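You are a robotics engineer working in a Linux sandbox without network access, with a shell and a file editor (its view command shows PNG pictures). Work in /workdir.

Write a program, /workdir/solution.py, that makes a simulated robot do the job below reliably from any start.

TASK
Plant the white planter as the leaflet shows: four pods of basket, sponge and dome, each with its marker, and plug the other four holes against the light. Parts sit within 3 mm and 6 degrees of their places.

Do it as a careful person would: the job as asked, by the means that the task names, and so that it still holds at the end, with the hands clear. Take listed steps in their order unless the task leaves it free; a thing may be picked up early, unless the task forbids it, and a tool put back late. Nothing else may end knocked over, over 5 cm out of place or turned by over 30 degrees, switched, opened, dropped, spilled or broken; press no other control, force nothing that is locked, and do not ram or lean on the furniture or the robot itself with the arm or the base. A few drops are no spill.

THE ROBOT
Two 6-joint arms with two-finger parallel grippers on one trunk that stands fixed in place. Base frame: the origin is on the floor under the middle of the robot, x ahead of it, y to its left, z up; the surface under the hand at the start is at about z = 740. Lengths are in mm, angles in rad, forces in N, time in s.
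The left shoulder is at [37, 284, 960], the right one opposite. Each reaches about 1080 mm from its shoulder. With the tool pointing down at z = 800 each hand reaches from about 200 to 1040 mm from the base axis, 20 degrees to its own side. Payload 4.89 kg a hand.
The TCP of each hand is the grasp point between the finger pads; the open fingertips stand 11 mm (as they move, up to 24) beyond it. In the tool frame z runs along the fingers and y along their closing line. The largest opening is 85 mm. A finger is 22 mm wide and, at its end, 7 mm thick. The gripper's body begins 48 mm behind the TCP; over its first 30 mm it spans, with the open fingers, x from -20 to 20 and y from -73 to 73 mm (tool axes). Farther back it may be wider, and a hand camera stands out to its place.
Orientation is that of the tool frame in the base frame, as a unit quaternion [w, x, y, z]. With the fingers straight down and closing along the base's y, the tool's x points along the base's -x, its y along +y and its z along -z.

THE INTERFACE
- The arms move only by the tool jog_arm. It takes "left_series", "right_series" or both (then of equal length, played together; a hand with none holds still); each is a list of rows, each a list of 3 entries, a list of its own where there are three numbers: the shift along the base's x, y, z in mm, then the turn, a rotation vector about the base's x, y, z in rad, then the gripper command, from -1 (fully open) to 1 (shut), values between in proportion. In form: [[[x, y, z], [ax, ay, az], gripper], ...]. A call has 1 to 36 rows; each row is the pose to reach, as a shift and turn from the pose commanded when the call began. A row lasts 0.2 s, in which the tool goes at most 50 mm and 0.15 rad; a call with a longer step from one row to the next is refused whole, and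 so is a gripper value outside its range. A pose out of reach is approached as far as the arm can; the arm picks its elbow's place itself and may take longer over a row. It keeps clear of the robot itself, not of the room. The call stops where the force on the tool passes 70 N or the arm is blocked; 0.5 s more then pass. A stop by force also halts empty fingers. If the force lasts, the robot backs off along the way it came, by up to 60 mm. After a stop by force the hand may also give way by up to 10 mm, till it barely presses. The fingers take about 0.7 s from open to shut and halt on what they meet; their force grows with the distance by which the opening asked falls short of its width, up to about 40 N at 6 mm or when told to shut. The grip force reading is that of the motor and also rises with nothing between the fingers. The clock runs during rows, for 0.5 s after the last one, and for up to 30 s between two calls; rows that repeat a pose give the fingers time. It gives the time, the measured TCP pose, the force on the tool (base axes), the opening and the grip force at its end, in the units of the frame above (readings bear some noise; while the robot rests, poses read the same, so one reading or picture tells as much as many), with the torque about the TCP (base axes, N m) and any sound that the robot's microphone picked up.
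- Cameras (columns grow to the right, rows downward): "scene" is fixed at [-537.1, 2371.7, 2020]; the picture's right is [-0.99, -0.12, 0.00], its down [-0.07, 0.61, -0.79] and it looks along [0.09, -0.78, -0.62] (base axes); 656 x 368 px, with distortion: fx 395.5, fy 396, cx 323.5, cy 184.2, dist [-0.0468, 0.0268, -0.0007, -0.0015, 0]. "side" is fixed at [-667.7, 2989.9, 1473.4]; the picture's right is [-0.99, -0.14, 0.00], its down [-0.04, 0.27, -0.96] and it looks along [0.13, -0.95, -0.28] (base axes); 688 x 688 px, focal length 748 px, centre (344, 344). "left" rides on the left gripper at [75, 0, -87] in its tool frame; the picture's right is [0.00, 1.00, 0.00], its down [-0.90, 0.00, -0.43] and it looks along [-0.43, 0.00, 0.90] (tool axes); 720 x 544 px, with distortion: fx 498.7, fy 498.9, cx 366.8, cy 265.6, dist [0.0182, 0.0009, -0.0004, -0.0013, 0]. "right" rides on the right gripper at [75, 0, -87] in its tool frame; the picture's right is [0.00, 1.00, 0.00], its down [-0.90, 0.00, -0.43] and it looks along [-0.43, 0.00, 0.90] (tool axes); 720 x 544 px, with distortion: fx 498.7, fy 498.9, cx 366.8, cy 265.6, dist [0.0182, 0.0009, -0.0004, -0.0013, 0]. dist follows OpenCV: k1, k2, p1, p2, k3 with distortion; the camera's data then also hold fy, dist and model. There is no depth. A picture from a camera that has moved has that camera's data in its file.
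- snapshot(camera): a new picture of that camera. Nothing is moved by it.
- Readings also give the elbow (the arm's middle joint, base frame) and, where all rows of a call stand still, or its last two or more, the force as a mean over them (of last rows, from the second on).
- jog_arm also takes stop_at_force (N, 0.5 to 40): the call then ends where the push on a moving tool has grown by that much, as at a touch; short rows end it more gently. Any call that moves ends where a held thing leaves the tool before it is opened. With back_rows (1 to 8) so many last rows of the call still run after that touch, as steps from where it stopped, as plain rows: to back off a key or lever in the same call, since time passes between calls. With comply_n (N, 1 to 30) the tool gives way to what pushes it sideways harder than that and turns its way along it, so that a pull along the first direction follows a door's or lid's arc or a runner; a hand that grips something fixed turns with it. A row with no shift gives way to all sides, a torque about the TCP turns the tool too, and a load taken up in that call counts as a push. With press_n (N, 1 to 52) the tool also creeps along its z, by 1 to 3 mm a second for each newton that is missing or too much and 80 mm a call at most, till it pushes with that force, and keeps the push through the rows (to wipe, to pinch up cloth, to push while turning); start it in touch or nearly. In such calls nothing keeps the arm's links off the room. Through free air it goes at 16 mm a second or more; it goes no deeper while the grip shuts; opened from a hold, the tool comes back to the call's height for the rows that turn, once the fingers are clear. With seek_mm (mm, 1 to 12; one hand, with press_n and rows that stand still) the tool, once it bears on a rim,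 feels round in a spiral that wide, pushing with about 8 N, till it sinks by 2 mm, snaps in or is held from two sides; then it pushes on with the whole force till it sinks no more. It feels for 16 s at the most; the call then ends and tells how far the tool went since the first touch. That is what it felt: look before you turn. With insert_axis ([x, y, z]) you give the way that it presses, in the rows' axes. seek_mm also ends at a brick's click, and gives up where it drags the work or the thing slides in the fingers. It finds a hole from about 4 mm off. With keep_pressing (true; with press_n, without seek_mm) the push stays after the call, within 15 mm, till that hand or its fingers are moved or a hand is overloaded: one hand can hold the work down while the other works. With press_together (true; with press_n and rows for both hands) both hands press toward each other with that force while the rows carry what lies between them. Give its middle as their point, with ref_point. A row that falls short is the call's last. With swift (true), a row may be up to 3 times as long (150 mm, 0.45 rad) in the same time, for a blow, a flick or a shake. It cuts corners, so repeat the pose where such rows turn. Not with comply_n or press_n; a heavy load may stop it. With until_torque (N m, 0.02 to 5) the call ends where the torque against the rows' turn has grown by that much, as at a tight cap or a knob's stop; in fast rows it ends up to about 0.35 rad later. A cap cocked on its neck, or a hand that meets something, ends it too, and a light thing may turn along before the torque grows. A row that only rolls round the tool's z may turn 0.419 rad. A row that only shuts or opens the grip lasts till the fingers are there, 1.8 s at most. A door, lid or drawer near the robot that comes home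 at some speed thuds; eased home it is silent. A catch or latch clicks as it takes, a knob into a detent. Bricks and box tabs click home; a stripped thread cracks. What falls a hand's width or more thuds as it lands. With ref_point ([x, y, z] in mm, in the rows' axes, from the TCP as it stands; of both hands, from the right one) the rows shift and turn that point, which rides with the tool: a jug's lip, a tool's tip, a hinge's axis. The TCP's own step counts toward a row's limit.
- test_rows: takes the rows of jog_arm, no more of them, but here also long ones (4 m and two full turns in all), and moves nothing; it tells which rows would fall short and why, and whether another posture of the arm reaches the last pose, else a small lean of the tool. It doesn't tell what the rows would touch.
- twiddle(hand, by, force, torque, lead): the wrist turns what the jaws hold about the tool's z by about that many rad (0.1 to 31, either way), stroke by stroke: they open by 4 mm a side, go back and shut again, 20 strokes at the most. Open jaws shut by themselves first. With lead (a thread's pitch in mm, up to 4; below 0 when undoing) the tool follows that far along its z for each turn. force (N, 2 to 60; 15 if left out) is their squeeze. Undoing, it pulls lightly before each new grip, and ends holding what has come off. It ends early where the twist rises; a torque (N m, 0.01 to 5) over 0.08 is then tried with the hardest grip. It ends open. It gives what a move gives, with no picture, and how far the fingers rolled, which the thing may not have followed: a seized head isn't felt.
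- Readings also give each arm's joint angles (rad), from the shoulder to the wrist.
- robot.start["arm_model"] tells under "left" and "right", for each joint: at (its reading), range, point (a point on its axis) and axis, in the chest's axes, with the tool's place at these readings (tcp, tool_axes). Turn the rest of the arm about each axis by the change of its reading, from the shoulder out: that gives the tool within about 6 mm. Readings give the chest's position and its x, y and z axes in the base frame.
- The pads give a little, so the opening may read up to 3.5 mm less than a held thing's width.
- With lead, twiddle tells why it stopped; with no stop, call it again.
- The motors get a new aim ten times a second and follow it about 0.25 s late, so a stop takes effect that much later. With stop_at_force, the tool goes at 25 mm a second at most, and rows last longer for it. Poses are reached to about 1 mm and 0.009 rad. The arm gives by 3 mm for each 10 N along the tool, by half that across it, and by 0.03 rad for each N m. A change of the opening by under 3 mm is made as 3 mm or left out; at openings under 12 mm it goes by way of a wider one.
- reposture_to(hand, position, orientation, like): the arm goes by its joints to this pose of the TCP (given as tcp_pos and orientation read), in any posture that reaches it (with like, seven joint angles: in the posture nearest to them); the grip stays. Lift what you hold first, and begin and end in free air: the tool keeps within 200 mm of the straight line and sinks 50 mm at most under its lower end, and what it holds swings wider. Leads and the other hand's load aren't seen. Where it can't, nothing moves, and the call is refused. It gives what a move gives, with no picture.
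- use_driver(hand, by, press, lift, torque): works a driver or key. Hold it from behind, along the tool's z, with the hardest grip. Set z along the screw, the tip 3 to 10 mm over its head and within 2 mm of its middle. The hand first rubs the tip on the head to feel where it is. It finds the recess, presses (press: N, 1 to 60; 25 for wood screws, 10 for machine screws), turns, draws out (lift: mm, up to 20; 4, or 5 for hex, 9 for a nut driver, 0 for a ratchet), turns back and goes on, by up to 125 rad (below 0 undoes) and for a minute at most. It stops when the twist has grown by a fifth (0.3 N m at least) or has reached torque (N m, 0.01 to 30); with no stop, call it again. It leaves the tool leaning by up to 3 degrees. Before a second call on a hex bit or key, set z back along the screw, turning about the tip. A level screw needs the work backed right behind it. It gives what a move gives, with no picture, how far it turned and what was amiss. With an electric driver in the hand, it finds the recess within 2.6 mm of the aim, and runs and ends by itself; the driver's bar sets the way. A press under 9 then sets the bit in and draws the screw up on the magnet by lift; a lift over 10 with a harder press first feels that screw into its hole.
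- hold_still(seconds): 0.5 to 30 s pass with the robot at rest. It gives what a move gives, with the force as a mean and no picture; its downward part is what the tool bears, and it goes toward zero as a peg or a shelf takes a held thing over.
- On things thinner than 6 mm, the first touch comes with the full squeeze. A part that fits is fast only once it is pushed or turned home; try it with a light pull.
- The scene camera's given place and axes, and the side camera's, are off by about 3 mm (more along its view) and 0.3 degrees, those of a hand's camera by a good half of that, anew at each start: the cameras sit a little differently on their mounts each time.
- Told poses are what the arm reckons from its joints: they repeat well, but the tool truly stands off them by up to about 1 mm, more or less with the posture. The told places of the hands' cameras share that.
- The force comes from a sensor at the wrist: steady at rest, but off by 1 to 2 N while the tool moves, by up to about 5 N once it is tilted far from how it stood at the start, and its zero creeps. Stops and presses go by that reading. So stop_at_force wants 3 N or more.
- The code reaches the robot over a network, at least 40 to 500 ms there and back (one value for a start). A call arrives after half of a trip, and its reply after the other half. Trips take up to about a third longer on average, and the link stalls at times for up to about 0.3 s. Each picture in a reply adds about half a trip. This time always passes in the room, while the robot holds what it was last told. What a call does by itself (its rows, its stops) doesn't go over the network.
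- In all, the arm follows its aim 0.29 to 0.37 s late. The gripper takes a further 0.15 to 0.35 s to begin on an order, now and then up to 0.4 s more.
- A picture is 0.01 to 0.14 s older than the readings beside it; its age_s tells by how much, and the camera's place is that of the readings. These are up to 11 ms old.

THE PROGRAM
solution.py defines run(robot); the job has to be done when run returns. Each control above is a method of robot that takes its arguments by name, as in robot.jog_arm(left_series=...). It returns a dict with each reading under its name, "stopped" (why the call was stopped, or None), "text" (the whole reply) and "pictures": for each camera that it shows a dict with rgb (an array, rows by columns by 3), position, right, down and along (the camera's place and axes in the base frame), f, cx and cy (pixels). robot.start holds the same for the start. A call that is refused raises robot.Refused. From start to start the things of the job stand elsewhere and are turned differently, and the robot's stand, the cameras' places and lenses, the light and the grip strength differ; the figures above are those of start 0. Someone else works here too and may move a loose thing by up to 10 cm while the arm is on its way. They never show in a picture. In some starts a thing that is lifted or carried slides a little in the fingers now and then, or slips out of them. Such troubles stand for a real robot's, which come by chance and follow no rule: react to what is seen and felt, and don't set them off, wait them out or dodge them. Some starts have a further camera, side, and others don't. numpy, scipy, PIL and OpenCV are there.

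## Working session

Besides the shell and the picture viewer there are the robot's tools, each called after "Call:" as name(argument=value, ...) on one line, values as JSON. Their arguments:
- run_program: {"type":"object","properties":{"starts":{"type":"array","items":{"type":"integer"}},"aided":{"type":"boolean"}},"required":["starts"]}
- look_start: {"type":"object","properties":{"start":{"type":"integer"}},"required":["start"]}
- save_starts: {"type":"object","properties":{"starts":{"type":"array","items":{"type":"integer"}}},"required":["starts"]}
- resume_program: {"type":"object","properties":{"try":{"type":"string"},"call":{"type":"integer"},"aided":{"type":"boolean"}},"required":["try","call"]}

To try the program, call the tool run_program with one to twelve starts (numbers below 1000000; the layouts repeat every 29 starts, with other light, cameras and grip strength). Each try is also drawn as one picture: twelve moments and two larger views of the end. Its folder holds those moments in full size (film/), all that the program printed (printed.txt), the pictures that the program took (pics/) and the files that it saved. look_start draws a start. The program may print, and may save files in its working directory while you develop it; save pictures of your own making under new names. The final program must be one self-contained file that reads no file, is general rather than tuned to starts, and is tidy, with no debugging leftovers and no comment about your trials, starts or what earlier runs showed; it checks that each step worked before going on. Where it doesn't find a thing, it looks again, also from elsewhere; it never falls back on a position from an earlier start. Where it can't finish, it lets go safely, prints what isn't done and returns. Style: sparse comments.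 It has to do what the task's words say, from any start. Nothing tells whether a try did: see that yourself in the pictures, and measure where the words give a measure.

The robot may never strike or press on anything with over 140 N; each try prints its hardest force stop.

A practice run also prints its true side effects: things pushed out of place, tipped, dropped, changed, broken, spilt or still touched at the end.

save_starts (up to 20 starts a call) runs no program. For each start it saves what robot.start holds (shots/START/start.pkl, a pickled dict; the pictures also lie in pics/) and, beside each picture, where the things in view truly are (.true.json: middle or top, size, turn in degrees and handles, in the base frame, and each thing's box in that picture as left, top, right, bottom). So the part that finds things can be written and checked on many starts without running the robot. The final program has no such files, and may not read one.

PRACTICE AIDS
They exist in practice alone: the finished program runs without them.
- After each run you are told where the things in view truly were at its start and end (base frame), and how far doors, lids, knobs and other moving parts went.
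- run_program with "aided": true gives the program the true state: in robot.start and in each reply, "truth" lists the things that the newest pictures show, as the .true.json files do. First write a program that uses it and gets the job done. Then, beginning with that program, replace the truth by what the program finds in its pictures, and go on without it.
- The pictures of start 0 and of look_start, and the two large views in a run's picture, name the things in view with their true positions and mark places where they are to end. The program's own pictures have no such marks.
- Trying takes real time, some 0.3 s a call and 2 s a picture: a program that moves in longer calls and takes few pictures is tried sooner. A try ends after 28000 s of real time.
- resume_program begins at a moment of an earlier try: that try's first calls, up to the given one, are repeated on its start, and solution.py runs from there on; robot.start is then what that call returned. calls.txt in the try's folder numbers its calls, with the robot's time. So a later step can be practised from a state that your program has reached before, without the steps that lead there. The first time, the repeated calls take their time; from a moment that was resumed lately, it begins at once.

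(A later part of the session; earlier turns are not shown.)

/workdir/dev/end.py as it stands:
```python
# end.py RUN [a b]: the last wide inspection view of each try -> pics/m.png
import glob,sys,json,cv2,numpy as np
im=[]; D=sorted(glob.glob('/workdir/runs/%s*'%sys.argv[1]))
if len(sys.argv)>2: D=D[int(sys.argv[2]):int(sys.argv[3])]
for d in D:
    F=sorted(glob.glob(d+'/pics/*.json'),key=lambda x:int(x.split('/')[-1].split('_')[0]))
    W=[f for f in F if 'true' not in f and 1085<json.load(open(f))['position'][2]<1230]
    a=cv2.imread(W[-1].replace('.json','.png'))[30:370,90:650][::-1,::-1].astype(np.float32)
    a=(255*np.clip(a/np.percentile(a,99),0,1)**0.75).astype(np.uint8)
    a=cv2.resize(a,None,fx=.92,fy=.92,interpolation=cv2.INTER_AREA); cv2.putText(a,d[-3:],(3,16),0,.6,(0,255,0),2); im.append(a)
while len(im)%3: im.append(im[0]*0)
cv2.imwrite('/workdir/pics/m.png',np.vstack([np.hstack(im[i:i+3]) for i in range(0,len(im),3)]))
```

Call:
run_program(starts=[348,350,352,354,355,357,358,359,360,362,363,364])

```text
start 348: the program ran to its end; ended at 1161 s after 533 calls; force stops 0; side effects: none; picture: runs/055_start348/film.png
truly, at the start (base frame, mm): white planter middle [622.0, -27.0, 787.0], turned -92.0 degrees; pod basket middle [514.0, 239.0, 773.0], turned -110.0 degrees; sown peat sponge middle [517.0, 385.0, 750.0], turned 177.0 degrees; pod dome middle [495.0, -172.0, 756.0], turned 31.0 degrees; hole plug middle [529.0, -290.0, 759.0], turned 65.0 degrees; basil marker middle [551.0, -384.0, 794.0], turned -90.0 degrees; pod basket middle [632.0, 217.0, 773.0], turned -109.0 degrees; sown peat sponge middle [690.0, 382.0, 750.0], turned -22.0 degrees; pod dome middle [602.0, -252.0, 765.0], turned 154.0 degrees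; hole plug middle [623.0, -317.0, 759.0], turned -65.0 degrees; dill marker middle [623.0, -384.0, 794.0], turned -90.0 degrees; pod basket middle [702.0, 213.0, 773.0], turned -102.0 degrees; sown peat sponge middle [695.0, 326.0, 768.0], turned -90.0 degrees; pod dome middle [695.0, -244.0, 765.0], turned -90.0 degrees; hole plug middle [695.0, -317.0, 759.0], turned -40.0 degrees; thyme marker middle [695.0, -384.0, 794.0], turned -90.0 degrees
truly, at the end (base frame, mm): white planter middle [622.0, -27.0, 787.0], turned -92.0 degrees; pod basket middle [595.0, 94.0, 810.0], turned -122.0 degrees; sown peat sponge middle [657.0, 19.0, 807.0], turned 29.0 degrees; pod dome middle [590.0, -50.0, 844.0], turned 54.0 degrees; hole plug middle [659.0, 92.0, 835.0], turned 88.0 degrees; basil marker middle [594.0, 62.0, 847.0], turned -92.0 degrees; pod basket middle [590.0, -50.0, 810.0], turned -140.0 degrees; sown peat sponge middle [651.0, -126.0, 807.0], turned 179.0 degrees; pod dome middle [650.0, -125.0, 844.0], turned 141.0 degrees; hole plug middle [592.0, 22.0, 835.0], turned 87.0 degrees; dill marker middle [655.0, -12.0, 847.0], turned 88.0 degrees; pod basket middle [656.0, 19.0, 810.0], turned -123.0 degrees; sown peat sponge middle [596.0, 94.0, 807.0], turned -108.0 degrees; pod dome middle [656.0, 20.0, 844.0], turned -49.0 degrees; hole plug middle [652.0, -53.0, 835.0], turned 88.0 degrees; pod basket middle [650.0, -125.0, 810.0], turned 35.0 degrees
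Trying again: the basil marker slipped out of the fingers
Trying again: the dill marker slipped out of the fingers

start 350: the program ran to its end; ended at 1368 s after 546 calls; force stops 0; side effects: none; picture: runs/055_start350/film.png
truly, at the start (base frame, mm): white planter middle [505.0, -2.0, 787.0], turned -65.0 degrees; pod basket middle [398.0, 217.0, 773.0], turned -112.0 degrees; sown peat sponge middle [370.0, 308.0, 768.0], turned -43.0 degrees; basil marker middle [406.0, -394.0, 794.0], turned -86.0 degrees; pod basket middle [473.0, 251.0, 773.0], turned -90.0 degrees; sown peat sponge middle [473.0, 326.0, 768.0], turned -90.0 degrees; pod dome middle [468.0, -250.0, 765.0], turned -86.0 degrees; hole plug middle [473.0, -322.0, 759.0], turned -61.0 degrees; dill marker middle [477.0, -389.0, 794.0], turned -86.0 degrees; pod basket middle [550.0, 285.0, 773.0], turned 76.0 degrees; sown peat sponge middle [538.0, 386.0, 750.0], turned 19.0 degrees; pod dome middle [540.0, -245.0, 765.0], turned -86.0 degrees; hole plug middle [545.0, -317.0, 759.0], turned -36.0 degrees; thyme marker middle [549.0, -384.0, 794.0], turned -86.0 degrees; pod basket middle [617.0, 251.0, 773.0], turned -90.0 degrees; sown peat sponge middle [617.0, 326.0, 768.0], turned -90.0 degrees
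truly, at the end (base frame, mm): white planter middle [505.0, -2.0, 787.0], turned -65.0 degrees; pod basket middle [426.0, 93.0, 810.0], turned -127.0 degrees; sown peat sponge middle [426.0, 94.0, 807.0], turned -52.0 degrees; basil marker middle [439.0, 65.0, 847.0], turned -65.0 degrees; pod basket middle [514.0, 55.0, 810.0], turned -111.0 degrees; sown peat sponge middle [515.0, 55.0, 807.0], turned -112.0 degrees; pod dome middle [575.0, -76.0, 844.0], turned -59.0 degrees; dill marker middle [527.0, 26.0, 847.0], turned -65.0 degrees; pod basket middle [486.0, -38.0, 810.0], turned 35.0 degrees; sown peat sponge middle [576.0, -76.0, 807.0], turned -58.0 degrees; pod dome middle [514.0, 54.0, 844.0], turned -73.0 degrees; hole plug middle [516.0, -103.0, 835.0], turned -65.0 degrees; pod basket middle [575.0, -76.0, 810.0], turned -125.0 degrees; sown peat sponge middle [486.0, -38.0, 807.0], turned -124.0 degrees; pod dome middle [426.0, 93.0, 844.0], turned -44.0 degrees; mint marker middle [588.0, -105.0, 847.0], turned -64.0 degrees
Trying again: the dome is no longer where it was

start 352: the program ran to its end; ended at 1094 s after 458 calls; force stops 0; side effects: none; picture: runs/055_start352/film.png
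truly, at the start (base frame, mm): white planter middle [592.0, 8.0, 787.0], turned 9.0 degrees; pod basket middle [468.0, 247.0, 773.0], turned 24.0 degrees; sown peat sponge middle [519.0, 360.0, 768.0], turned -4.0 degrees; pod dome middle [437.0, -223.0, 756.0], turned 63.0 degrees; hole plug middle [501.0, -317.0, 759.0], turned -90.0 degrees; basil marker middle [501.0, -384.0, 794.0], turned -90.0 degrees; pod basket middle [573.0, 251.0, 773.0], turned -90.0 degrees; sown peat sponge middle [573.0, 326.0, 768.0], turned -90.0 degrees; pod dome middle [551.0, -188.0, 760.0], turned 110.0 degrees; hole plug middle [564.0, -284.0, 759.0], turned -88.0 degrees; dill marker middle [573.0, -384.0, 794.0], turned -90.0 degrees; pod basket middle [645.0, 251.0, 773.0], turned -90.0 degrees; sown peat sponge middle [645.0, 326.0, 768.0], turned -90.0 degrees; pod dome middle [604.0, -189.0, 759.0], turned 172.0 degrees; hole plug middle [641.0, -285.0, 759.0], turned -117.0 degrees; thyme marker middle [645.0, -384.0, 794.0], turned -90.0 degrees
truly, at the end (base frame, mm): white planter middle [592.0, 8.0, 787.0], turned 9.0 degrees; pod basket middle [479.0, -42.0, 810.0], turned -10.0 degrees; sown peat sponge middle [480.0, -43.0, 807.0], turned -28.0 degrees; pod dome middle [479.0, -42.0, 844.0], turned 85.0 degrees; hole plug middle [550.0, -31.0, 835.0], turned 9.0 degrees; basil marker middle [510.0, -37.0, 847.0], turned 9.0 degrees; pod basket middle [541.0, 32.0, 810.0], turned -111.0 degrees; sown peat sponge middle [541.0, 33.0, 807.0], turned -111.0 degrees; pod dome middle [683.0, 55.0, 844.0], turned 78.0 degrees; hole plug middle [692.0, -8.0, 835.0], turned 9.0 degrees; dill marker middle [571.0, 37.0, 847.0], turned 9.0 degrees; pod basket middle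 [684.0, 55.0, 810.0], turned -111.0 degrees; sown peat sponge middle [684.0, 56.0, 807.0], turned -112.0 degrees; pod dome middle [541.0, 33.0, 844.0], turned 115.0 degrees; hole plug middle [611.0, 43.0, 835.0], turned -171.0 degrees; thyme marker middle [652.0, -15.0, 847.0], turned 9.0 degrees

start 354: the program ran to its end; ended at 1245 s after 493 calls; force stops 0; side effects: none; picture: runs/055_start354/film.png
truly, at the start (base frame, mm): white planter middle [525.0, 19.0, 787.0], turned -104.0 degrees; pod basket middle [451.0, 251.0, 773.0], turned -90.0 degrees; sown peat sponge middle [451.0, 326.0, 768.0], turned -90.0 degrees; pod dome middle [452.0, -230.0, 765.0], turned -95.0 degrees; hole plug middle [415.0, -293.0, 759.0], turned -28.0 degrees; pod basket middle [523.0, 251.0, 773.0], turned -90.0 degrees; sown peat sponge middle [490.0, 390.0, 750.0], turned -173.0 degrees; hole plug middle [518.0, -309.0, 759.0], turned -70.0 degrees; pod basket middle [595.0, 251.0, 773.0], turned -90.0 degrees; sown peat sponge middle [589.0, 382.0, 750.0], turned 1.0 degrees; pod dome middle [618.0, -183.0, 756.0], turned 95.0 degrees; hole plug middle [590.0, -315.0, 759.0], turned -45.0 degrees; thyme marker middle [584.0, -381.0, 794.0], turned -95.0 degrees; pod basket middle [667.0, 251.0, 773.0], turned -90.0 degrees; sown peat sponge middle [667.0, 326.0, 768.0], turned -90.0 degrees; pod dome middle [671.0, -210.0, 765.0], turned 174.0 degrees
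truly, at the end (base frame, mm): white planter middle [525.0, 19.0, 787.0], turned -104.0 degrees; pod basket middle [522.0, 143.0, 810.0], turned -104.0 degrees; sown peat sponge middle [522.0, 142.0, 807.0], turned -106.0 degrees; pod dome middle [533.0, -81.0, 844.0], turned -80.0 degrees; hole plug middle [506.0, 73.0, 835.0], turned 77.0 degrees; pod basket middle [488.0, 3.0, 810.0], turned -140.0 degrees; sown peat sponge middle [534.0, -82.0, 807.0], turned 85.0 degrees; pod dome middle [488.0, 3.0, 844.0], turned -65.0 degrees; hole plug middle [471.0, -67.0, 835.0], turned 76.0 degrees; pod basket middle [568.0, 58.0, 810.0], turned -119.0 degrees; sown peat sponge middle [567.0, 58.0, 807.0], turned -120.0 degrees; pod dome middle [568.0, 58.0, 844.0], turned 31.0 degrees; hole plug middle [585.0, 128.0, 835.0], turned 77.0 degrees; pod basket middle [533.0, -82.0, 810.0], turned -119.0 degrees; sown peat sponge middle [488.0, 2.0, 807.0], turned -118.0 degrees; pod dome middle [522.0, 143.0, 844.0], turned -136.0 degrees
Trying again: the plug slipped out of the fingers
Trying again: the plug slipped out of the fingers

start 355: the program ran to its end; ended at 1146 s after 509 calls; force stops 0; side effects: none; picture: runs/055_start355/film.png
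truly, at the start (base frame, mm): white planter middle [554.0, -25.0, 787.0], turned -82.0 degrees; pod basket middle [451.0, 201.0, 773.0], turned -90.0 degrees; sown peat sponge middle [421.0, 344.0, 750.0], turned -8.0 degrees; pod dome middle [465.0, -226.0, 756.0], turned 1.0 degrees; hole plug middle [417.0, -382.0, 759.0], turned -63.0 degrees; basil marker middle [441.0, -438.0, 794.0], turned -90.0 degrees; pod basket middle [523.0, 201.0, 773.0], turned -90.0 degrees; sown peat sponge middle [527.0, 332.0, 750.0], turned -176.0 degrees; pod dome middle [512.0, -298.0, 765.0], turned -90.0 degrees; hole plug middle [512.0, -371.0, 759.0], turned -65.0 degrees; dill marker middle [513.0, -438.0, 794.0], turned -90.0 degrees; pod basket middle [595.0, 201.0, 773.0], turned -90.0 degrees; sown peat sponge middle [606.0, 332.0, 750.0], turned 169.0 degrees; pod dome middle [596.0, -229.0, 756.0], turned -170.0 degrees; hole plug middle [573.0, -383.0, 759.0], turned -174.0 degrees; thyme marker middle [585.0, -438.0, 794.0], turned -90.0 degrees
truly, at the end (base frame, mm): white planter middle [554.0, -25.0, 787.0], turned -82.0 degrees; pod basket middle [507.0, 88.0, 810.0], turned -113.0 degrees; sown peat sponge middle [526.0, -54.0, 807.0], turned 159.0 degrees; pod dome middle [526.0, -54.0, 844.0], turned 22.0 degrees; hole plug middle [570.0, 98.0, 835.0], turned 97.0 degrees; pod basket middle [580.0, 26.0, 810.0], turned -113.0 degrees; sown peat sponge middle [579.0, 26.0, 807.0], turned 107.0 degrees; pod dome middle [598.0, -117.0, 844.0], turned -66.0 degrees; hole plug middle [516.0, 17.0, 835.0], turned 98.0 degrees; pod basket middle [526.0, -54.0, 810.0], turned -148.0 degrees; sown peat sponge middle [599.0, -117.0, 807.0], turned 44.0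 degrees; pod dome middle [507.0, 88.0, 844.0], turned 153.0 degrees; hole plug middle [589.0, -45.0, 835.0], turned 98.0 degrees; pod basket middle [599.0, -117.0, 810.0], turned -128.0 degrees; sown peat sponge middle [506.0, 87.0, 807.0], turned -113.0 degrees; hole plug middle [536.0, -125.0, 835.0], turned 98.0 degrees
Trying again: the dome is no longer where it was

start 357: the program ran to its end; ended at 1355 s after 577 calls; force stops 0; side effects: none; picture: runs/055_start357/film.png
truly, at the start (base frame, mm): white planter middle [539.0, -52.0, 787.0], turned -8.0 degrees; pod basket middle [368.0, 167.0, 752.0], turned -76.0 degrees; sown peat sponge middle [411.0, 247.0, 768.0], turned -179.0 degrees; pod dome middle [395.0, -257.0, 757.0], turned 144.0 degrees; hole plug middle [417.0, -368.0, 759.0], turned 154.0 degrees; basil marker middle [451.0, -434.0, 794.0], turned -90.0 degrees; pod basket middle [510.0, 137.0, 755.0], turned -95.0 degrees; sown peat sponge middle [512.0, 306.0, 768.0], turned 160.0 degrees; pod dome middle [520.0, -242.0, 760.0], turned -129.0 degrees; hole plug middle [523.0, -367.0, 759.0], turned -65.0 degrees; dill marker middle [523.0, -434.0, 794.0], turned -90.0 degrees; pod basket middle [595.0, 201.0, 773.0], turned -90.0 degrees; sown peat sponge middle [595.0, 276.0, 768.0], turned -90.0 degrees; pod dome middle [604.0, -241.0, 760.0], turned -150.0 degrees; hole plug middle [595.0, -367.0, 759.0], turned -40.0 degrees; thyme marker middle [595.0, -434.0, 794.0], turned -90.0 degrees
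truly, at the end (base frame, mm): white planter middle [539.0, -52.0, 787.0], turned -8.0 degrees; pod basket middle [640.0, -34.0, 810.0], turned 135.0 degrees; sown peat sponge middle [417.0, -66.0, 807.0], turned 139.0 degrees; pod dome middle [417.0, -67.0, 844.0], turned -180.0 degrees; hole plug middle [427.0, -3.0, 835.0], turned 172.0 degrees; basil marker middle [448.0, -71.0, 847.0], turned -8.0 degrees; pod basket middle [560.0, -87.0, 810.0], turned -36.0 degrees; sown peat sponge middle [497.0, -13.0, 807.0], turned 105.0 degrees; pod dome middle [498.0, -13.0, 844.0], turned -173.0 degrees; hole plug middle [631.0, -98.0, 835.0], turned -8.0 degrees; dill marker middle [528.0, -18.0, 847.0], turned -9.0 degrees; pod basket middle [417.0, -66.0, 810.0], turned -129.0 degrees; sown peat sponge middle [560.0, -87.0, 807.0], turned -128.0 degrees; pod dome middle [639.0, -34.0, 844.0], turned 164.0 degrees; hole plug middle [489.0, -77.0, 835.0], turned -8.0 degrees; thyme marker middle [591.0, -92.0, 847.0], turned -9.0 degrees
Trying again: the plug was not gripped

start 358: the program ran to its end; ended at 1164 s after 494 calls; force stops 0; side effects: none; picture: runs/055_start358/film.png
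truly, at the start (base frame, mm): white planter middle [505.0, -60.0, 787.0], turned -38.0 degrees; pod basket middle [401.0, 201.0, 773.0], turned -90.0 degrees; sown peat sponge middle [339.0, 265.0, 750.0], turned -107.0 degrees; pod basket middle [473.0, 201.0, 773.0], turned -90.0 degrees; sown peat sponge middle [473.0, 276.0, 768.0], turned -90.0 degrees; pod dome middle [456.0, -301.0, 765.0], turned -88.0 degrees; hole plug middle [458.0, -374.0, 759.0], turned -63.0 degrees; dill marker middle [460.0, -441.0, 794.0], turned -88.0 degrees; pod basket middle [545.0, 201.0, 773.0], turned -90.0 degrees; sown peat sponge middle [545.0, 276.0, 768.0], turned -90.0 degrees; pod dome middle [528.0, -299.0, 765.0], turned -88.0 degrees; hole plug middle [530.0, -372.0, 759.0], turned -38.0 degrees; thyme marker middle [532.0, -439.0, 794.0], turned -88.0 degrees; pod basket middle [617.0, 201.0, 773.0], turned -90.0 degrees; sown peat sponge middle [617.0, 276.0, 768.0], turned -90.0 degrees; pod dome middle [600.0, -297.0, 765.0], turned -88.0 degrees
truly, at the end (base frame, mm): white planter middle [505.0, -60.0, 787.0], turned -38.0 degrees; pod basket middle [392.0, -11.0, 810.0], turned -128.0 degrees; sown peat sponge middle [600.0, -94.0, 807.0], turned -24.0 degrees; pod dome middle [392.0, -11.0, 844.0], turned -136.0 degrees; hole plug middle [561.0, -144.0, 835.0], turned -38.0 degrees; basil marker middle [417.0, -30.0, 847.0], turned -39.0 degrees; pod basket middle [488.0, -5.0, 810.0], turned -128.0 degrees; sown peat sponge middle [393.0, -11.0, 807.0], turned -129.0 degrees; pod dome middle [504.0, -100.0, 844.0], turned -66.0 degrees; hole plug middle [545.0, -50.0, 835.0], turned -39.0 degrees; dill marker middle [513.0, -25.0, 847.0], turned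 -39.0 degrees; pod basket middle [504.0, -100.0, 810.0], turned -128.0 degrees; sown peat sponge middle [489.0, -4.0, 807.0], turned -129.0 degrees; pod dome middle [488.0, -5.0, 844.0], turned -51.0 degrees; hole plug middle [449.0, -55.0, 835.0], turned -39.0 degrees; thyme marker middle [529.0, -120.0, 847.0], turned -39.0 degrees

start 359: the program ran to its end; ended at 1333 s after 505 calls; force stops 0; side effects: none; picture: runs/055_start359/film.png
truly, at the start (base frame, mm): white planter middle [623.0, 1.0, 787.0], turned -90.0 degrees; pod basket middle [493.0, 218.0, 773.0], turned 153.0 degrees; sown peat sponge middle [434.0, 391.0, 750.0], turned -89.0 degrees; pod dome middle [468.0, -154.0, 756.0], turned 103.0 degrees; pod basket middle [573.0, 251.0, 773.0], turned -90.0 degrees; sown peat sponge middle [594.0, 356.0, 768.0], turned -58.0 degrees; pod dome middle [551.0, -209.0, 765.0], turned 23.0 degrees; hole plug middle [573.0, -317.0, 759.0], turned -65.0 degrees; dill marker middle [573.0, -384.0, 794.0], turned -90.0 degrees; pod basket middle [645.0, 251.0, 773.0], turned -90.0 degrees; sown peat sponge middle [653.0, 372.0, 759.0], turned 69.0 degrees; pod dome middle [645.0, -244.0, 765.0], turned -90.0 degrees; hole plug middle [654.0, -325.0, 759.0], turned 61.0 degrees; thyme marker middle [645.0, -384.0, 794.0], turned -90.0 degrees; pod basket middle [717.0, 251.0, 773.0], turned -90.0 degrees; sown peat sponge middle [733.0, 381.0, 750.0], turned -163.0 degrees
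truly, at the end (base frame, mm): white planter middle [623.0, 1.0, 787.0], turned -90.0 degrees; pod basket middle [591.0, 120.0, 810.0], turned 133.0 degrees; sown peat sponge middle [655.0, 49.0, 807.0], turned 134.0 degrees; pod dome middle [591.0, -23.0, 844.0], turned 134.0 degrees; pod basket middle [592.0, -24.0, 810.0], turned -120.0 degrees; sown peat sponge middle [591.0, 120.0, 807.0], turned -78.0 degrees; pod dome middle [654.0, -95.0, 844.0], turned 12.0 degrees; pod basket middle [655.0, 48.0, 810.0], turned -105.0 degrees; sown peat sponge middle [592.0, -24.0, 807.0], turned -24.0 degrees; pod basket middle [655.0, -96.0, 810.0], turned -120.0 degrees; sown peat sponge middle [655.0, -95.0, 807.0], turned 132.0 degrees; pod dome middle [591.0, 120.0, 844.0], turned -60.0 degrees; hole plug middle [591.0, -96.0, 835.0], turned 90.0 degrees; mint marker middle [656.0, -127.0, 847.0], turned -90.0 degrees; dome board middle [609.0, -309.0, 759.0], turned -90.0 degrees; basket board middle [609.0, 286.0, 752.0], turned -90.0 degrees
Trying again: the plug was not gripped

start 360: the program ran to its end; ended at 1160 s after 525 calls; force stops 0; side effects: none; picture: runs/055_start360/film.png
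truly, at the start (base frame, mm): white planter middle [586.0, -8.0, 787.0], turned -85.0 degrees; pod basket middle [455.0, 185.0, 755.0], turned -153.0 degrees; sown peat sponge middle [487.0, 395.0, 750.0], turned 4.0 degrees; pod dome middle [429.0, -158.0, 756.0], turned -150.0 degrees; hole plug middle [449.0, -275.0, 759.0], turned -43.0 degrees; basil marker middle [451.0, -384.0, 794.0], turned -90.0 degrees; pod basket middle [523.0, 251.0, 773.0], turned -90.0 degrees; sown peat sponge middle [523.0, 326.0, 768.0], turned -90.0 degrees; pod dome middle [523.0, -244.0, 765.0], turned -90.0 degrees; hole plug middle [523.0, -317.0, 759.0], turned -65.0 degrees; dill marker middle [523.0, -384.0, 794.0], turned -90.0 degrees; pod basket middle [595.0, 251.0, 773.0], turned -90.0 degrees; sown peat sponge middle [610.0, 359.0, 768.0], turned 34.0 degrees; pod dome middle [603.0, -214.0, 765.0], turned -133.0 degrees; hole plug middle [595.0, -317.0, 759.0], turned -40.0 degrees; thyme marker middle [595.0, -384.0, 794.0], turned -90.0 degrees
truly, at the end (base frame, mm): white planter middle [586.0, -8.0, 787.0], turned -85.0 degrees; pod basket middle [627.0, -101.0, 810.0], turned -120.0 degrees; sown peat sponge middle [626.0, -101.0, 807.0], turned -85.0 degrees; pod dome middle [557.0, -34.0, 844.0], turned -139.0 degrees; hole plug middle [608.0, 114.0, 835.0], turned 95.0 degrees; basil marker middle [547.0, 77.0, 847.0], turned -85.0 degrees; pod basket middle [545.0, 109.0, 810.0], turned -115.0 degrees; sown peat sponge middle [545.0, 109.0, 807.0], turned -115.0 degrees; pod dome middle [627.0, -101.0, 844.0], turned -71.0 degrees; hole plug middle [550.0, 38.0, 835.0], turned 95.0 degrees; dill marker middle [617.0, 11.0, 847.0], turned -86.0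 degrees; pod basket middle [614.0, 42.0, 810.0], turned -115.0 degrees; sown peat sponge middle [614.0, 42.0, 807.0], turned 19.0 degrees; pod dome middle [545.0, 110.0, 844.0], turned -42.0 degrees; hole plug middle [620.0, -30.0, 835.0], turned 95.0 degrees; thyme marker middle [559.0, -66.0, 847.0], turned -85.0 degrees
Trying again: the dome is no longer where it was

start 362: the program ran to its end; ended at 1254 s after 579 calls; force stops 0; side effects: none; picture: runs/055_start362/film.png
truly, at the start (base frame, mm): white planter middle [557.0, -21.0, 787.0], turned -33.0 degrees; pod basket middle [451.0, 201.0, 773.0], turned -90.0 degrees; sown peat sponge middle [420.0, 280.0, 768.0], turned -93.0 degrees; hole plug middle [442.0, -387.0, 759.0], turned 81.0 degrees; basil marker middle [464.0, -438.0, 794.0], turned -91.0 degrees; pod basket middle [523.0, 201.0, 773.0], turned -90.0 degrees; sown peat sponge middle [523.0, 276.0, 768.0], turned -90.0 degrees; pod dome middle [539.0, -300.0, 765.0], turned -91.0 degrees; hole plug middle [538.0, -373.0, 759.0], turned -66.0 degrees; dill marker middle [536.0, -440.0, 794.0], turned -91.0 degrees; pod basket middle [595.0, 201.0, 773.0], turned -90.0 degrees; sown peat sponge middle [612.0, 332.0, 750.0], turned -10.0 degrees; pod dome middle [503.0, -222.0, 756.0], turned 78.0 degrees; hole plug middle [610.0, -375.0, 759.0], turned -41.0 degrees; thyme marker middle [608.0, -442.0, 794.0], turned -91.0 degrees; pod basket middle [667.0, 201.0, 773.0], turned -90.0 degrees
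truly, at the end (base frame, mm): white planter middle [557.0, -21.0, 787.0], turned -33.0 degrees; pod basket middle [441.0, 18.0, 810.0], turned -124.0 degrees; sown peat sponge middle [440.0, 18.0, 807.0], turned -129.0 degrees; hole plug middle [622.0, -101.0, 835.0], turned -33.0 degrees; basil marker middle [466.0, 0.0, 847.0], turned -33.0 degrees; pod basket middle [536.0, 32.0, 810.0], turned -123.0 degrees; sown peat sponge middle [535.0, 31.0, 807.0], turned -124.0 degrees; pod dome middle [535.0, 32.0, 844.0], turned -65.0 degrees; hole plug middle [595.0, -8.0, 835.0], turned -33.0 degrees; dill marker middle [562.0, 14.0, 847.0], turned -33.0 degrees; pod basket middle [561.0, -62.0, 810.0], turned -123.0 degrees; sown peat sponge middle [656.0, -47.0, 807.0], turned -121.0 degrees; pod dome middle [561.0, -61.0, 844.0], turned 103.0 degrees; hole plug middle [501.0, -22.0, 835.0], turned -33.0 degrees; thyme marker middle [587.0, -79.0, 847.0], turned -33.0 degrees; pod basket middle [656.0, -47.0, 810.0], turned -123.0 degrees
Trying again: the sponge slipped out of the fingers
Trying again: the thyme marker slipped out of the fingers
Trying again: the mint marker slipped out of the fingers

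start 363: the program ran to its end; ended at 1675 s after 698 calls; force stops 0; side effects: none; picture: runs/055_start363/film.png
truly, at the start (base frame, mm): white planter middle [683.0, 22.0, 787.0], turned -117.0 degrees; pod basket middle [551.0, 251.0, 773.0], turned -90.0 degrees; sown peat sponge middle [486.0, 301.0, 750.0], turned -72.0 degrees; pod dome middle [551.0, -244.0, 765.0], turned -90.0 degrees; hole plug middle [551.0, -317.0, 759.0], turned -90.0 degrees; basil marker middle [551.0, -384.0, 794.0], turned -90.0 degrees; pod basket middle [623.0, 251.0, 773.0], turned -90.0 degrees; sown peat sponge middle [581.0, 381.0, 750.0], turned 1.0 degrees; pod dome middle [612.0, -210.0, 765.0], turned 48.0 degrees; hole plug middle [623.0, -317.0, 759.0], turned -65.0 degrees; dill marker middle [623.0, -384.0, 794.0], turned -90.0 degrees; pod basket middle [695.0, 251.0, 773.0], turned -90.0 degrees; sown peat sponge middle [654.0, 381.0, 750.0], turned 17.0 degrees; pod dome middle [695.0, -244.0, 765.0], turned -90.0 degrees; hole plug middle [695.0, -317.0, 759.0], turned -40.0 degrees; thyme marker middle [695.0, -384.0, 794.0], turned -90.0 degrees
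truly, at the end (base frame, mm): white planter middle [683.0, 26.0, 787.0], turned -118.0 degrees; pod basket middle [712.0, 146.0, 810.0], turned -103.0 degrees; sown peat sponge middle [733.0, 53.0, 807.0], turned 131.0 degrees; pod dome middle [667.0, -73.0, 844.0], turned -73.0 degrees; basil marker middle [696.0, 119.0, 847.0], turned -118.0 degrees; pod basket middle [643.0, 19.0, 810.0], turned -119.0 degrees; sown peat sponge middle [643.0, 19.0, 807.0], turned -119.0 degrees; pod dome middle [643.0, 20.0, 844.0], turned 68.0 degrees; hole plug middle [610.0, -43.0, 835.0], turned 63.0 degrees; dill marker middle [719.0, 26.0, 847.0], turned -118.0 degrees; pod basket middle [667.0, -74.0, 810.0], turned -89.0 degrees; sown peat sponge middle [667.0, -74.0, 807.0], turned -54.0 degrees; pod dome middle [711.0, 147.0, 844.0], turned -58.0 degrees; hole plug middle [700.0, -10.0, 835.0], turned 62.0 degrees; thyme marker middle [629.0, -9.0, 847.0], turned 63.0 degrees; pod basket middle [733.0, 53.0, 810.0], turned -103.0 degrees
Trying again: the plug slipped out of the fingers
Trying again: the thyme marker slipped out of the fingers
Trying again: the fingers met something on the way to the thyme marker
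Trying again: the fingers met something on the way to the thyme marker
Trying again: the fingers met something on the way to the thyme marker
Trying again: the planter is no longer where it was

start 364: the program ran to its end; ended at 1163 s after 512 calls; force stops 0; side effects: none; picture: runs/055_start364/film.png
truly, at the start (base frame, mm): white planter middle [649.0, -50.0, 787.0], turned -94.0 degrees; pod basket middle [518.0, 189.0, 773.0], turned 35.0 degrees; sown peat sponge middle [483.0, 285.0, 750.0], turned 94.0 degrees; pod dome middle [511.0, -238.0, 757.0], turned -64.0 degrees; hole plug middle [494.0, -370.0, 751.0], turned 106.0 degrees; basil marker middle [551.0, -434.0, 794.0], turned -90.0 degrees; pod basket middle [623.0, 201.0, 773.0], turned -90.0 degrees; sown peat sponge middle [651.0, 333.0, 750.0], turned 162.0 degrees; pod dome middle [623.0, -294.0, 765.0], turned -90.0 degrees; hole plug middle [604.0, -368.0, 759.0], turned 115.0 degrees; dill marker middle [623.0, -434.0, 794.0], turned -90.0 degrees; pod basket middle [700.0, 168.0, 773.0], turned 139.0 degrees; sown peat sponge middle [691.0, 331.0, 750.0], turned 0.0 degrees; pod dome middle [682.0, -263.0, 765.0], turned 11.0 degrees; hole plug middle [695.0, -367.0, 759.0], turned -40.0 degrees; thyme marker middle [695.0, -434.0, 794.0], turned -90.0 degrees
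truly, at the end (base frame, mm): white planter middle [649.0, -50.0, 787.0], turned -94.0 degrees; pod basket middle [627.0, 71.0, 810.0], turned 15.0 degrees; sown peat sponge middle [614.0, -72.0, 807.0], turned -89.0 degrees; pod dome middle [673.0, -149.0, 844.0], turned -56.0 degrees; hole plug middle [690.0, 66.0, 835.0], turned -95.0 degrees; basil marker middle [623.0, 40.0, 847.0], turned -95.0 degrees; pod basket middle [615.0, -72.0, 810.0], turned -125.0 degrees; sown peat sponge middle [673.0, -149.0, 807.0], turned -21.0 degrees; pod dome middle [616.0, -72.0, 844.0], turned -65.0 degrees; hole plug middle [621.0, -1.0, 835.0], turned -95.0 degrees; pod basket middle [685.0, -6.0, 810.0], turned 87.0 degrees; sown peat sponge middle [685.0, -7.0, 807.0], turned -170.0 degrees; pod dome middle [685.0, -5.0, 844.0], turned 77.0 degrees; hole plug middle [679.0, -77.0, 835.0], turned 86.0 degrees; thyme marker middle [613.0, -103.0, 847.0], turned -95.0 degrees; pod basket middle [673.0, -148.0, 810.0], turned 164.0 degrees
```

```bash
cd /workdir && python dev/end.py 055 2>&1 | tail -5
```

```text
(no output)
```

View /workdir/pics/m.png

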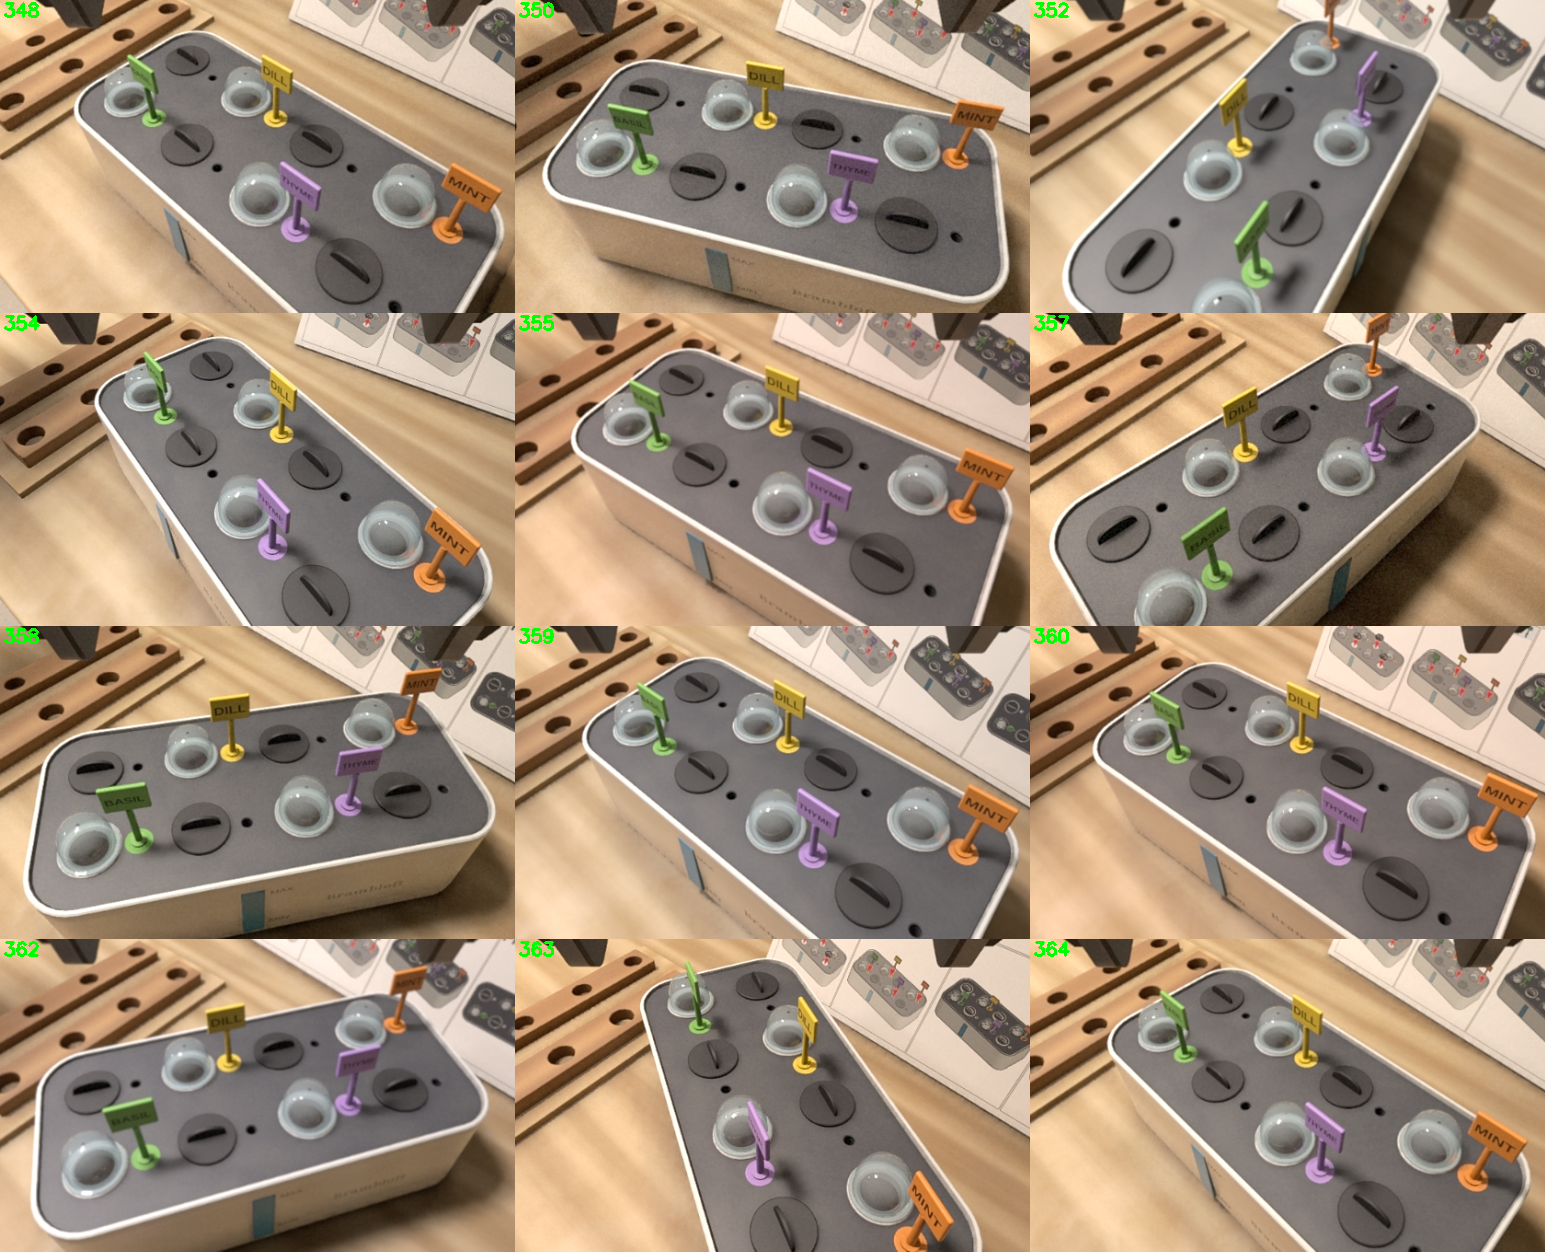

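```bash
cd /workdir && sed -n 1567,1900p solution.py
```

```text
# ---------------------------------------------------------------- the job

class Job:
    def __init__(self, robot):
        self.left, self.right = Arm(robot, "left"), Arm(robot, "right")
        self.arm, self.room, self.colours = self.left, None, {}
        self.attempts, self.misses, self.barred, self.unconfirmed = [], [], [], set()
        self.spot, self.planter_in_doubt = None, False

    # -------- moving and looking

    def use(self, arm):
        if arm is not self.arm:
            self.park()
        self.arm = arm

    def use_nearer(self, spot, bias=0):
        """Takes the arm on the spot's side of the planter, the one at work being favoured by the bias."""
        self.use(self.left if spot[1] + bias * self.arm.sign > self.room.planter[1] else self.right)

    def park(self):
        if norm(self.arm.p - self.arm.rest) > 20:
            self.go([(self.arm.rest, upright_tool())])

    def go(self, poses):
        """Moves to the first of these poses that there is a free way to; backs away from what stops it."""
        arm = self.arm
        for p, R in itertools.islice((pose for pose in poses if not self.shunned(*pose)), 25):
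            way = route(self.room, arm, p, R)
            if way:
                trail = [(arm.p, arm.R), *way]
                stopped = arm.play(way, settle=2)
                self.check()
                if stopped:
                    self.barred.append((p, R))
                    reached = np.argmin([norm(q - arm.p) + 100 * norm(axes - arm.R) for q, axes in trail])
                    arm.play(arm.way(arm.p, arm.R, *trail[reached]) + trail[:reached][::-1])
                self.check(stopped)
                return p, R
        arm.slide(np.clip(arm.rest[2] - arm.p[2], 0, 60) * Z, 15, stop_at_force=6)
        raise Setback("there is no free way for the arm")

    def shunned(self, p, R):
        return any(norm(q - p) + 100 * norm(axes - R) < 25 for q, axes in self.barred)

    def check(self, stopped=None):
        arm = self.arm
        if arm.held is not None and not arm.grips():
            kind, self.spot, arm.held = arm.held.kind, arm.carried(arm.at, arm.axes).p, None
            raise Setback(f"the {kind.name} slipped out of the fingers")
        if stopped:
            raise Setback(f"the arm stopped: {stopped}")

    def view(self, target, tilt, distance, **wishes):
        arm = self.arm
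        if arm.held is not None:
            self.lay_down()
        if clearance(self.room, arm, [(arm.p, arm.R)], 85, self.room.parts())[0] > 5:
            arm.asked = 85.0
        self.go(viewpoints(self.room, arm, np.array(target, float), tilt, distance, **wishes))
        arm.set_opening(85.0)
        return arm.look()

    def views(self, count, target, tilt, distance, parts):
        """Looks at the target from so many sides."""
        views = []
        for _ in range(count):
            views.append(self.view(target, tilt, distance, earlier=views, parts=parts))
        return views

    # -------- finding things

    def overview(self, arm, y):
        """Two looks from high above, for which nothing about the table need be known."""
        views = []
        for x, tilt, distance in ((490, 5, 600), (780, 22, 640)):
            pose = arm.viewpoint(np.array([x, y, TABLE]), leaning(180, tilt), distance, above=8)
            arm.play(arm.way(arm.p, arm.R, *pose))
            views.append(arm.look())
        arm.play(arm.way(arm.p, arm.R, arm.rest, upright_tool()))
        return views

    def survey(self, shift):
        views = self.overview(self.right, shift - 280) + self.overview(self.left, 230 - shift)
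        pose = find_planter(views)
        if pose is None:
            raise Setback("the planter was not found")
        self.room = Room(views, pose)
        for arm in (self.right, self.left):
            self.use(arm)
            self.calibrate()
            for view in views:
                view.mount(view.arm.mount_error)
            self.scan([view for view in views if view.arm is arm])

    def calibrate(self):
        """Fixes the planter's pose, and how the camera sits on the hand, from three sides."""
        room = self.room
        views = [self.view(room.deck_middle(), tilt, distance, azimuth=180 + side * self.arm.sign)
                 for side, tilt, distance in ((80, 18, 300), (0, 5, 280), (-80, 18, 300))]
        pose = max((fit_planter(views, room.planter + [0, 0, flip]) for flip in (0, 180)), key=lambda fit: fit[1])[0]
        room.planter, count = fit_planter(views, pose, (4, 2.5, 2, 2), calibrate=True)
        if count < 200:
            raise Setback("the planter's holes were not found")
        self.colours = read_rings(views, room.planter)

    def scan(self, views):
        """Finds the board and the loose parts on the side of the arm at work."""
        room, side = self.room, self.arm.sign
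        x, y, _ = room.boards[side][1]
        views = views + [self.view((x, y - 20 * side, TABLE + 20), tilt, 470, azimuth=180 + turned * side)
                         for turned, tilt in ((70, 24), (0, 22), (-70, 16))]
        room.find_board(views, side)
        room.find_parts(views, (BASKET, SPONGE) if side > 0 else (DOME, PLUG, *MARKERS), side=side)
        room.align_marker_rack()

    def find_planter_again(self):
        room = self.room
        views = [self.view(room.deck_middle(), 15, 440, azimuth=azimuth) for azimuth in (140, 220)]
        pose = find_planter(views)
        if pose is not None:
            pose[2] += 180 * round((room.planter[2] - pose[2]) / 180)
            room.planter = pose
            room.refit_planter(views, (8, 4, 2.5, 2), doubt=20)

    def look_around(self, spot, distance=340):
        """Looks for missing parts around the spot; on the deck they may have dropped right into their places."""
        room = self.room
        spot = np.array([spot[0], spot[1], room.level(np.array(spot))])
        views = self.views(3, spot, 26, distance, ())
        room.find_parts(views, room.missing())
        if room.planter_distance(spot + (DECK - spot[2]) * Z) < 40:
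            room.refit_planter(views, (4, 2.5, 2), doubt=1)
            room.find_parts(views, room.missing(), high=True)
            for kind in room.missing():
                if kind in ROUND:
                    room.find_by_rims(views, kind, spot)
            for kind in (SPONGE, DOME):
                for site in self.open_sites(kind):
                    if kind in room.missing() and room.in_place(views, kind, site):
                        room.set.add((kind.name, site))

    def search(self, kind, start, reach):
        """Looks over the deck and the table, from the start outward, till such a part turns up."""
        room = self.room
        (near, right, _), (far, left, _) = room.table.min(axis=0), room.table.max(axis=0)
        spots = grid(np.arange(near + 90, min(far, 1000), 190), np.arange(right + 130, min(left, 700), 190), TABLE)
        spots = [spot for spot in spots if room.leaflet_distance(spot + 20 * Z) > 20 and room.level(spot, 50) < DECK]
        spots += list(placed(grid([-80, 80], [0], DECK), room.planter))
        spots += list(placed(np.vstack([grid([-90, 90], [-125, 125], TABLE), grid([-205, 205], [0], TABLE)]),
                             room.planter))
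        lacking = room.lacking(kind)
        for spot in sorted([start, *spots], key=lambda spot: norm((spot - start)[:2]) - 60 * (spot[2] == DECK)):
            if not 0 < lacking <= room.lacking(kind):
                break
            if norm((spot - start)[:2]) < reach:
                with contextlib.suppress(Setback):
                    self.use_nearer(spot, 120)
                    self.look_around(spot, 300)

    def examine(self, part):
        """The part's pose from close by; one that isn't upright is looked at till two fits agree."""
        room, views, images = self.room, [], []
        others, found = room.parts(but=part), part
        for tilt in (45, 45, 8, 50):
            views.append(self.view(part.p, tilt, 200, earlier=views, parts=others))
            images.append(room.evidence(views[-1], part.kind, others, room.on_deck(part)))
            if len(views) > 1:
                before, found = found, room.fit_closely(views, images, part)
                agreed = norm(found.p - before.p) < 4 and angle(found.axis, before.axis) < 12
                if agreed and found.misfit < 0.25 and (found.tilt < 1 or len(views) > 2):
                    break
        room.loose.remove(part)
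        if found.misfit > 0.45:
            room.decoys.append(part)
            raise Setback(f"the {part.kind.name} is no longer where it was")
        room.loose.append(found)
        return found

    # -------- taking a part

    def take(self, part, plan):
        arm, room, grip, R = self.arm, self.room, plan.grip, plan.R
        wedged = grip.ask is None
        if part.kind is DOME:
            arm.set_gap(plan.opening)
        else:
            arm.set_opening(plan.opening)
        self.go([(plan.p - 40 * R[:, 2], R)])
        seen = part if room.on_deck(part) else room.follow(arm.look(), part)
        p = plan.p + seen.p - part.p
        self.check(arm.home_in(p - 20 * R[:, 2], R, 8))
        if arm.home_in(p, R, 2 if wedged else 3.5, stop_at_force=8 if wedged else 5):
            if norm(arm.at - p) > 6:
                raise Setback(f"the fingers met something on the way to the {part.kind.name}")
            arm.slide(0.4 * Z, 1)
        if not wedged:
            arm.set_opening(grip.ask)
            if part.kind is DOME:
                arm.nip()
        if not arm.grips() or abs(arm.opening - grip.width) > 7:
            raise Setback(f"the {part.kind.name} was not gripped")
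        room.loose.remove(part)
        arm.held = in_hand(seen, arm.at, arm.axes)
        arm.held.p[1] = -grip.height * arm.held.axis[1]
        self.check(arm.play([(arm.p + rise * Z, arm.R) for rise in np.cumsum([1, 2, 3, 4, 5, 6, 8, 10, 10, 6])]))

    def drag(self, part):
        """Draws a part that can't be taken where it lies into the open, with a light press of the fingertips."""
        arm, plan = self.arm, part.cut == -99 and plan_drag(self.room, self.arm, part)
        if not plan:
            raise Setback(f"there is no way to take the {part.kind.name}")
        p, R, shift = plan
        arm.set_opening(0.0)
        self.go([(p - 50 * R[:, 2], R)])
        arm.home_in(p + 3 * R[:, 2], R, 1.5, stop_at_force=3)
        arm.play([(arm.p + shift * t, arm.R) for t in np.r_[[0] * 4, np.linspace(0, 1, int(norm(shift) / 4) + 2)]],
                 press_n=3, insert_axis=[0, 0, -1])
        arm.slide(-50 * R[:, 2], 10)
        self.room.loose.remove(part)
        self.look_around(part.p + shift, 300)

    def measure_held(self, view, grip):
        """Where the part now sits between the fingers; if it slides, it slides downward."""
        room, (at, axes) = self.room, view.tool
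        part = self.arm.carried(at, axes)
        image = room.evidence(view, part.kind, room.parts())
        if part.kind.hue:
            image = np.maximum(image, ramp(np.hypot(view.paler, view.green), 0.18, 0.36))
        patch, swing = [Patch(view, image, part, 160)], axes[:, 1] / 25
        moves = np.array([[*Z, 0, 0, 0], [*np.cross(axes[:, 1], Z), 0, 0, 0], [*axes[:, 1], 0, 0, 0],
                          [*np.cross(swing, -grip.height * part.axis), *swing]])
        found = fit_outline(patch, part, moves, (2.5, 2, 2, 1.2, 0.8, 0.6),
                            stiffness=np.array([0.05, 20, 3, 2 if part.kind.hue else 10]))
        slid = norm(found.p - part.p) > 2.5 or angle(found.axis, part.axis) > 2
        return in_hand(found if slid and misfit(patch, found) < misfit(patch, part) - 0.02 else part, at, axes)

    # -------- putting it down

    def let_go(self, opening):
        arm = self.arm
        arm.held = None
        arm.set_opening(opening)
        arm.slide(-45 * arm.R[:, 2], 12)

    def lower(self, kind, p, R, entry):
        """Lowers the held part into its hole, feeling for it if need be; tells whether it went in."""
        arm = self.arm
        blocked = arm.home_in(p + (entry + 2) * Z, R, 5, settle=2, stop_at_force=6)
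        self.check()
        if blocked:
            return False
        arm.home_in(p - 1.5 * bool(kind.plate) * Z, R, np.clip(entry / 10, 1.5, 4), stop_at_force=4)
        self.check()
        if arm.at[2] - p[2] < (2.5 if kind is PLUG else 0.4 * entry):
            return True
        if not kind.plate:
            return False
        felt = arm.play([(arm.p, arm.R)], settle=2, press_n=8, seek_mm=4, insert_axis=[0, 0, -1])
        self.check()
        return "sank" in (felt or "") and arm.at[2] - p[2] < 12

    def insert(self, grip, sites):
        """Sets the held part in one of the sites; False if that can't be done with this grip."""
        arm, room, kind = self.arm, self.room, self.arm.held.kind
        for _ in range(3):
            placing = plan_placing(room, arm, arm.held, grip, sites, room.parts())
            if placing:
                self.go(inspection_poses(room, arm, placing.p, placing.R))
                arm.held = self.measure_held(arm.look(), grip)
                placing = plan_placing(room, arm, arm.held, grip, sites, room.parts())
            if not placing:
                return False
            _, site, p, R = placing
            entry = RIM + kind.half - arm.carried(p, R).p[2]
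            self.go([(p + (entry + 20) * Z, R)])

            before = room.seated(kind, site).p
            self.planter_in_doubt = True
            if room.refit_planter([arm.look()], (4, 2.5, 2), doubt=1) < 10:
                raise Setback("the planter is no longer where it was")
            p = p + room.seated(kind, site).p - before
            if self.lower(kind, p, R, entry):
                self.planter_in_doubt = False
                if kind.plate and not grip.flat:
                    room.loose.append(room.seated(kind, site))
                else:
                    room.set.add((kind.name, site))
                self.let_go(release_opening(grip))
                return True
            self.check(arm.slide((p[2] + entry + 20 - arm.p[2]) * Z, 8))
        self.misses.append((kind.name, site))
        self.spot = before
        raise Setback(f"the {kind.name} did not go into its hole")

    def lay_down(self):
        """Puts the held part on a free spot, from where it can be taken afresh."""
        arm, room = self.arm, self.room
        if clearance(room, arm, [(arm.p, arm.R)], arm.opening, room.parts(), arm.held)[0] < 5:
            self.check(arm.slide(50 * Z, 6))
        p, R = self.go((p + 25 * Z, R) for p, R in resting_poses(room, arm, len(self.attempts)))
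        arm.home_in(p - 26 * Z, R, 3, stop_at_force=4)
        room.loose.append(arm.carried(arm.at, arm.axes))
        self.let_go(arm.opening + 14)

    def free_hand(self):
        arm = self.arm
        if arm.held is not None and arm.grips():
            self.lay_down()
        elif clearance(self.room, arm, [(arm.p, arm.R)], arm.opening, self.room.parts())[0] < 15:
            self.let_go(min(max(arm.asked, arm.opening + 10), 85))
        arm.held = None

    def recover(self, kind):
        """Empties the hand and looks at what may have changed."""
        self.free_hand()
        if self.planter_in_doubt:
            self.planter_in_doubt = False
            self.find_planter_again()
        if self.spot is not None:
            for part in self.room.loose_of(kind):
                if norm(part.p - self.spot) < 25:
                    with contextlib.suppress(Setback):
                        self.examine(part)
            self.search(kind, self.spot, 230)

    # -------- the steps

    def tries_on(self, part):
        return sum(kind is part.kind and norm(spot - part.p) < 25 for kind, spot in self.attempts)

    def awkwardness(self, part):
        return 3 * self.tries_on(part) - 8 * self.room.on_deck(part) + part.tilt / 60 + part.p[0] / 1000
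```

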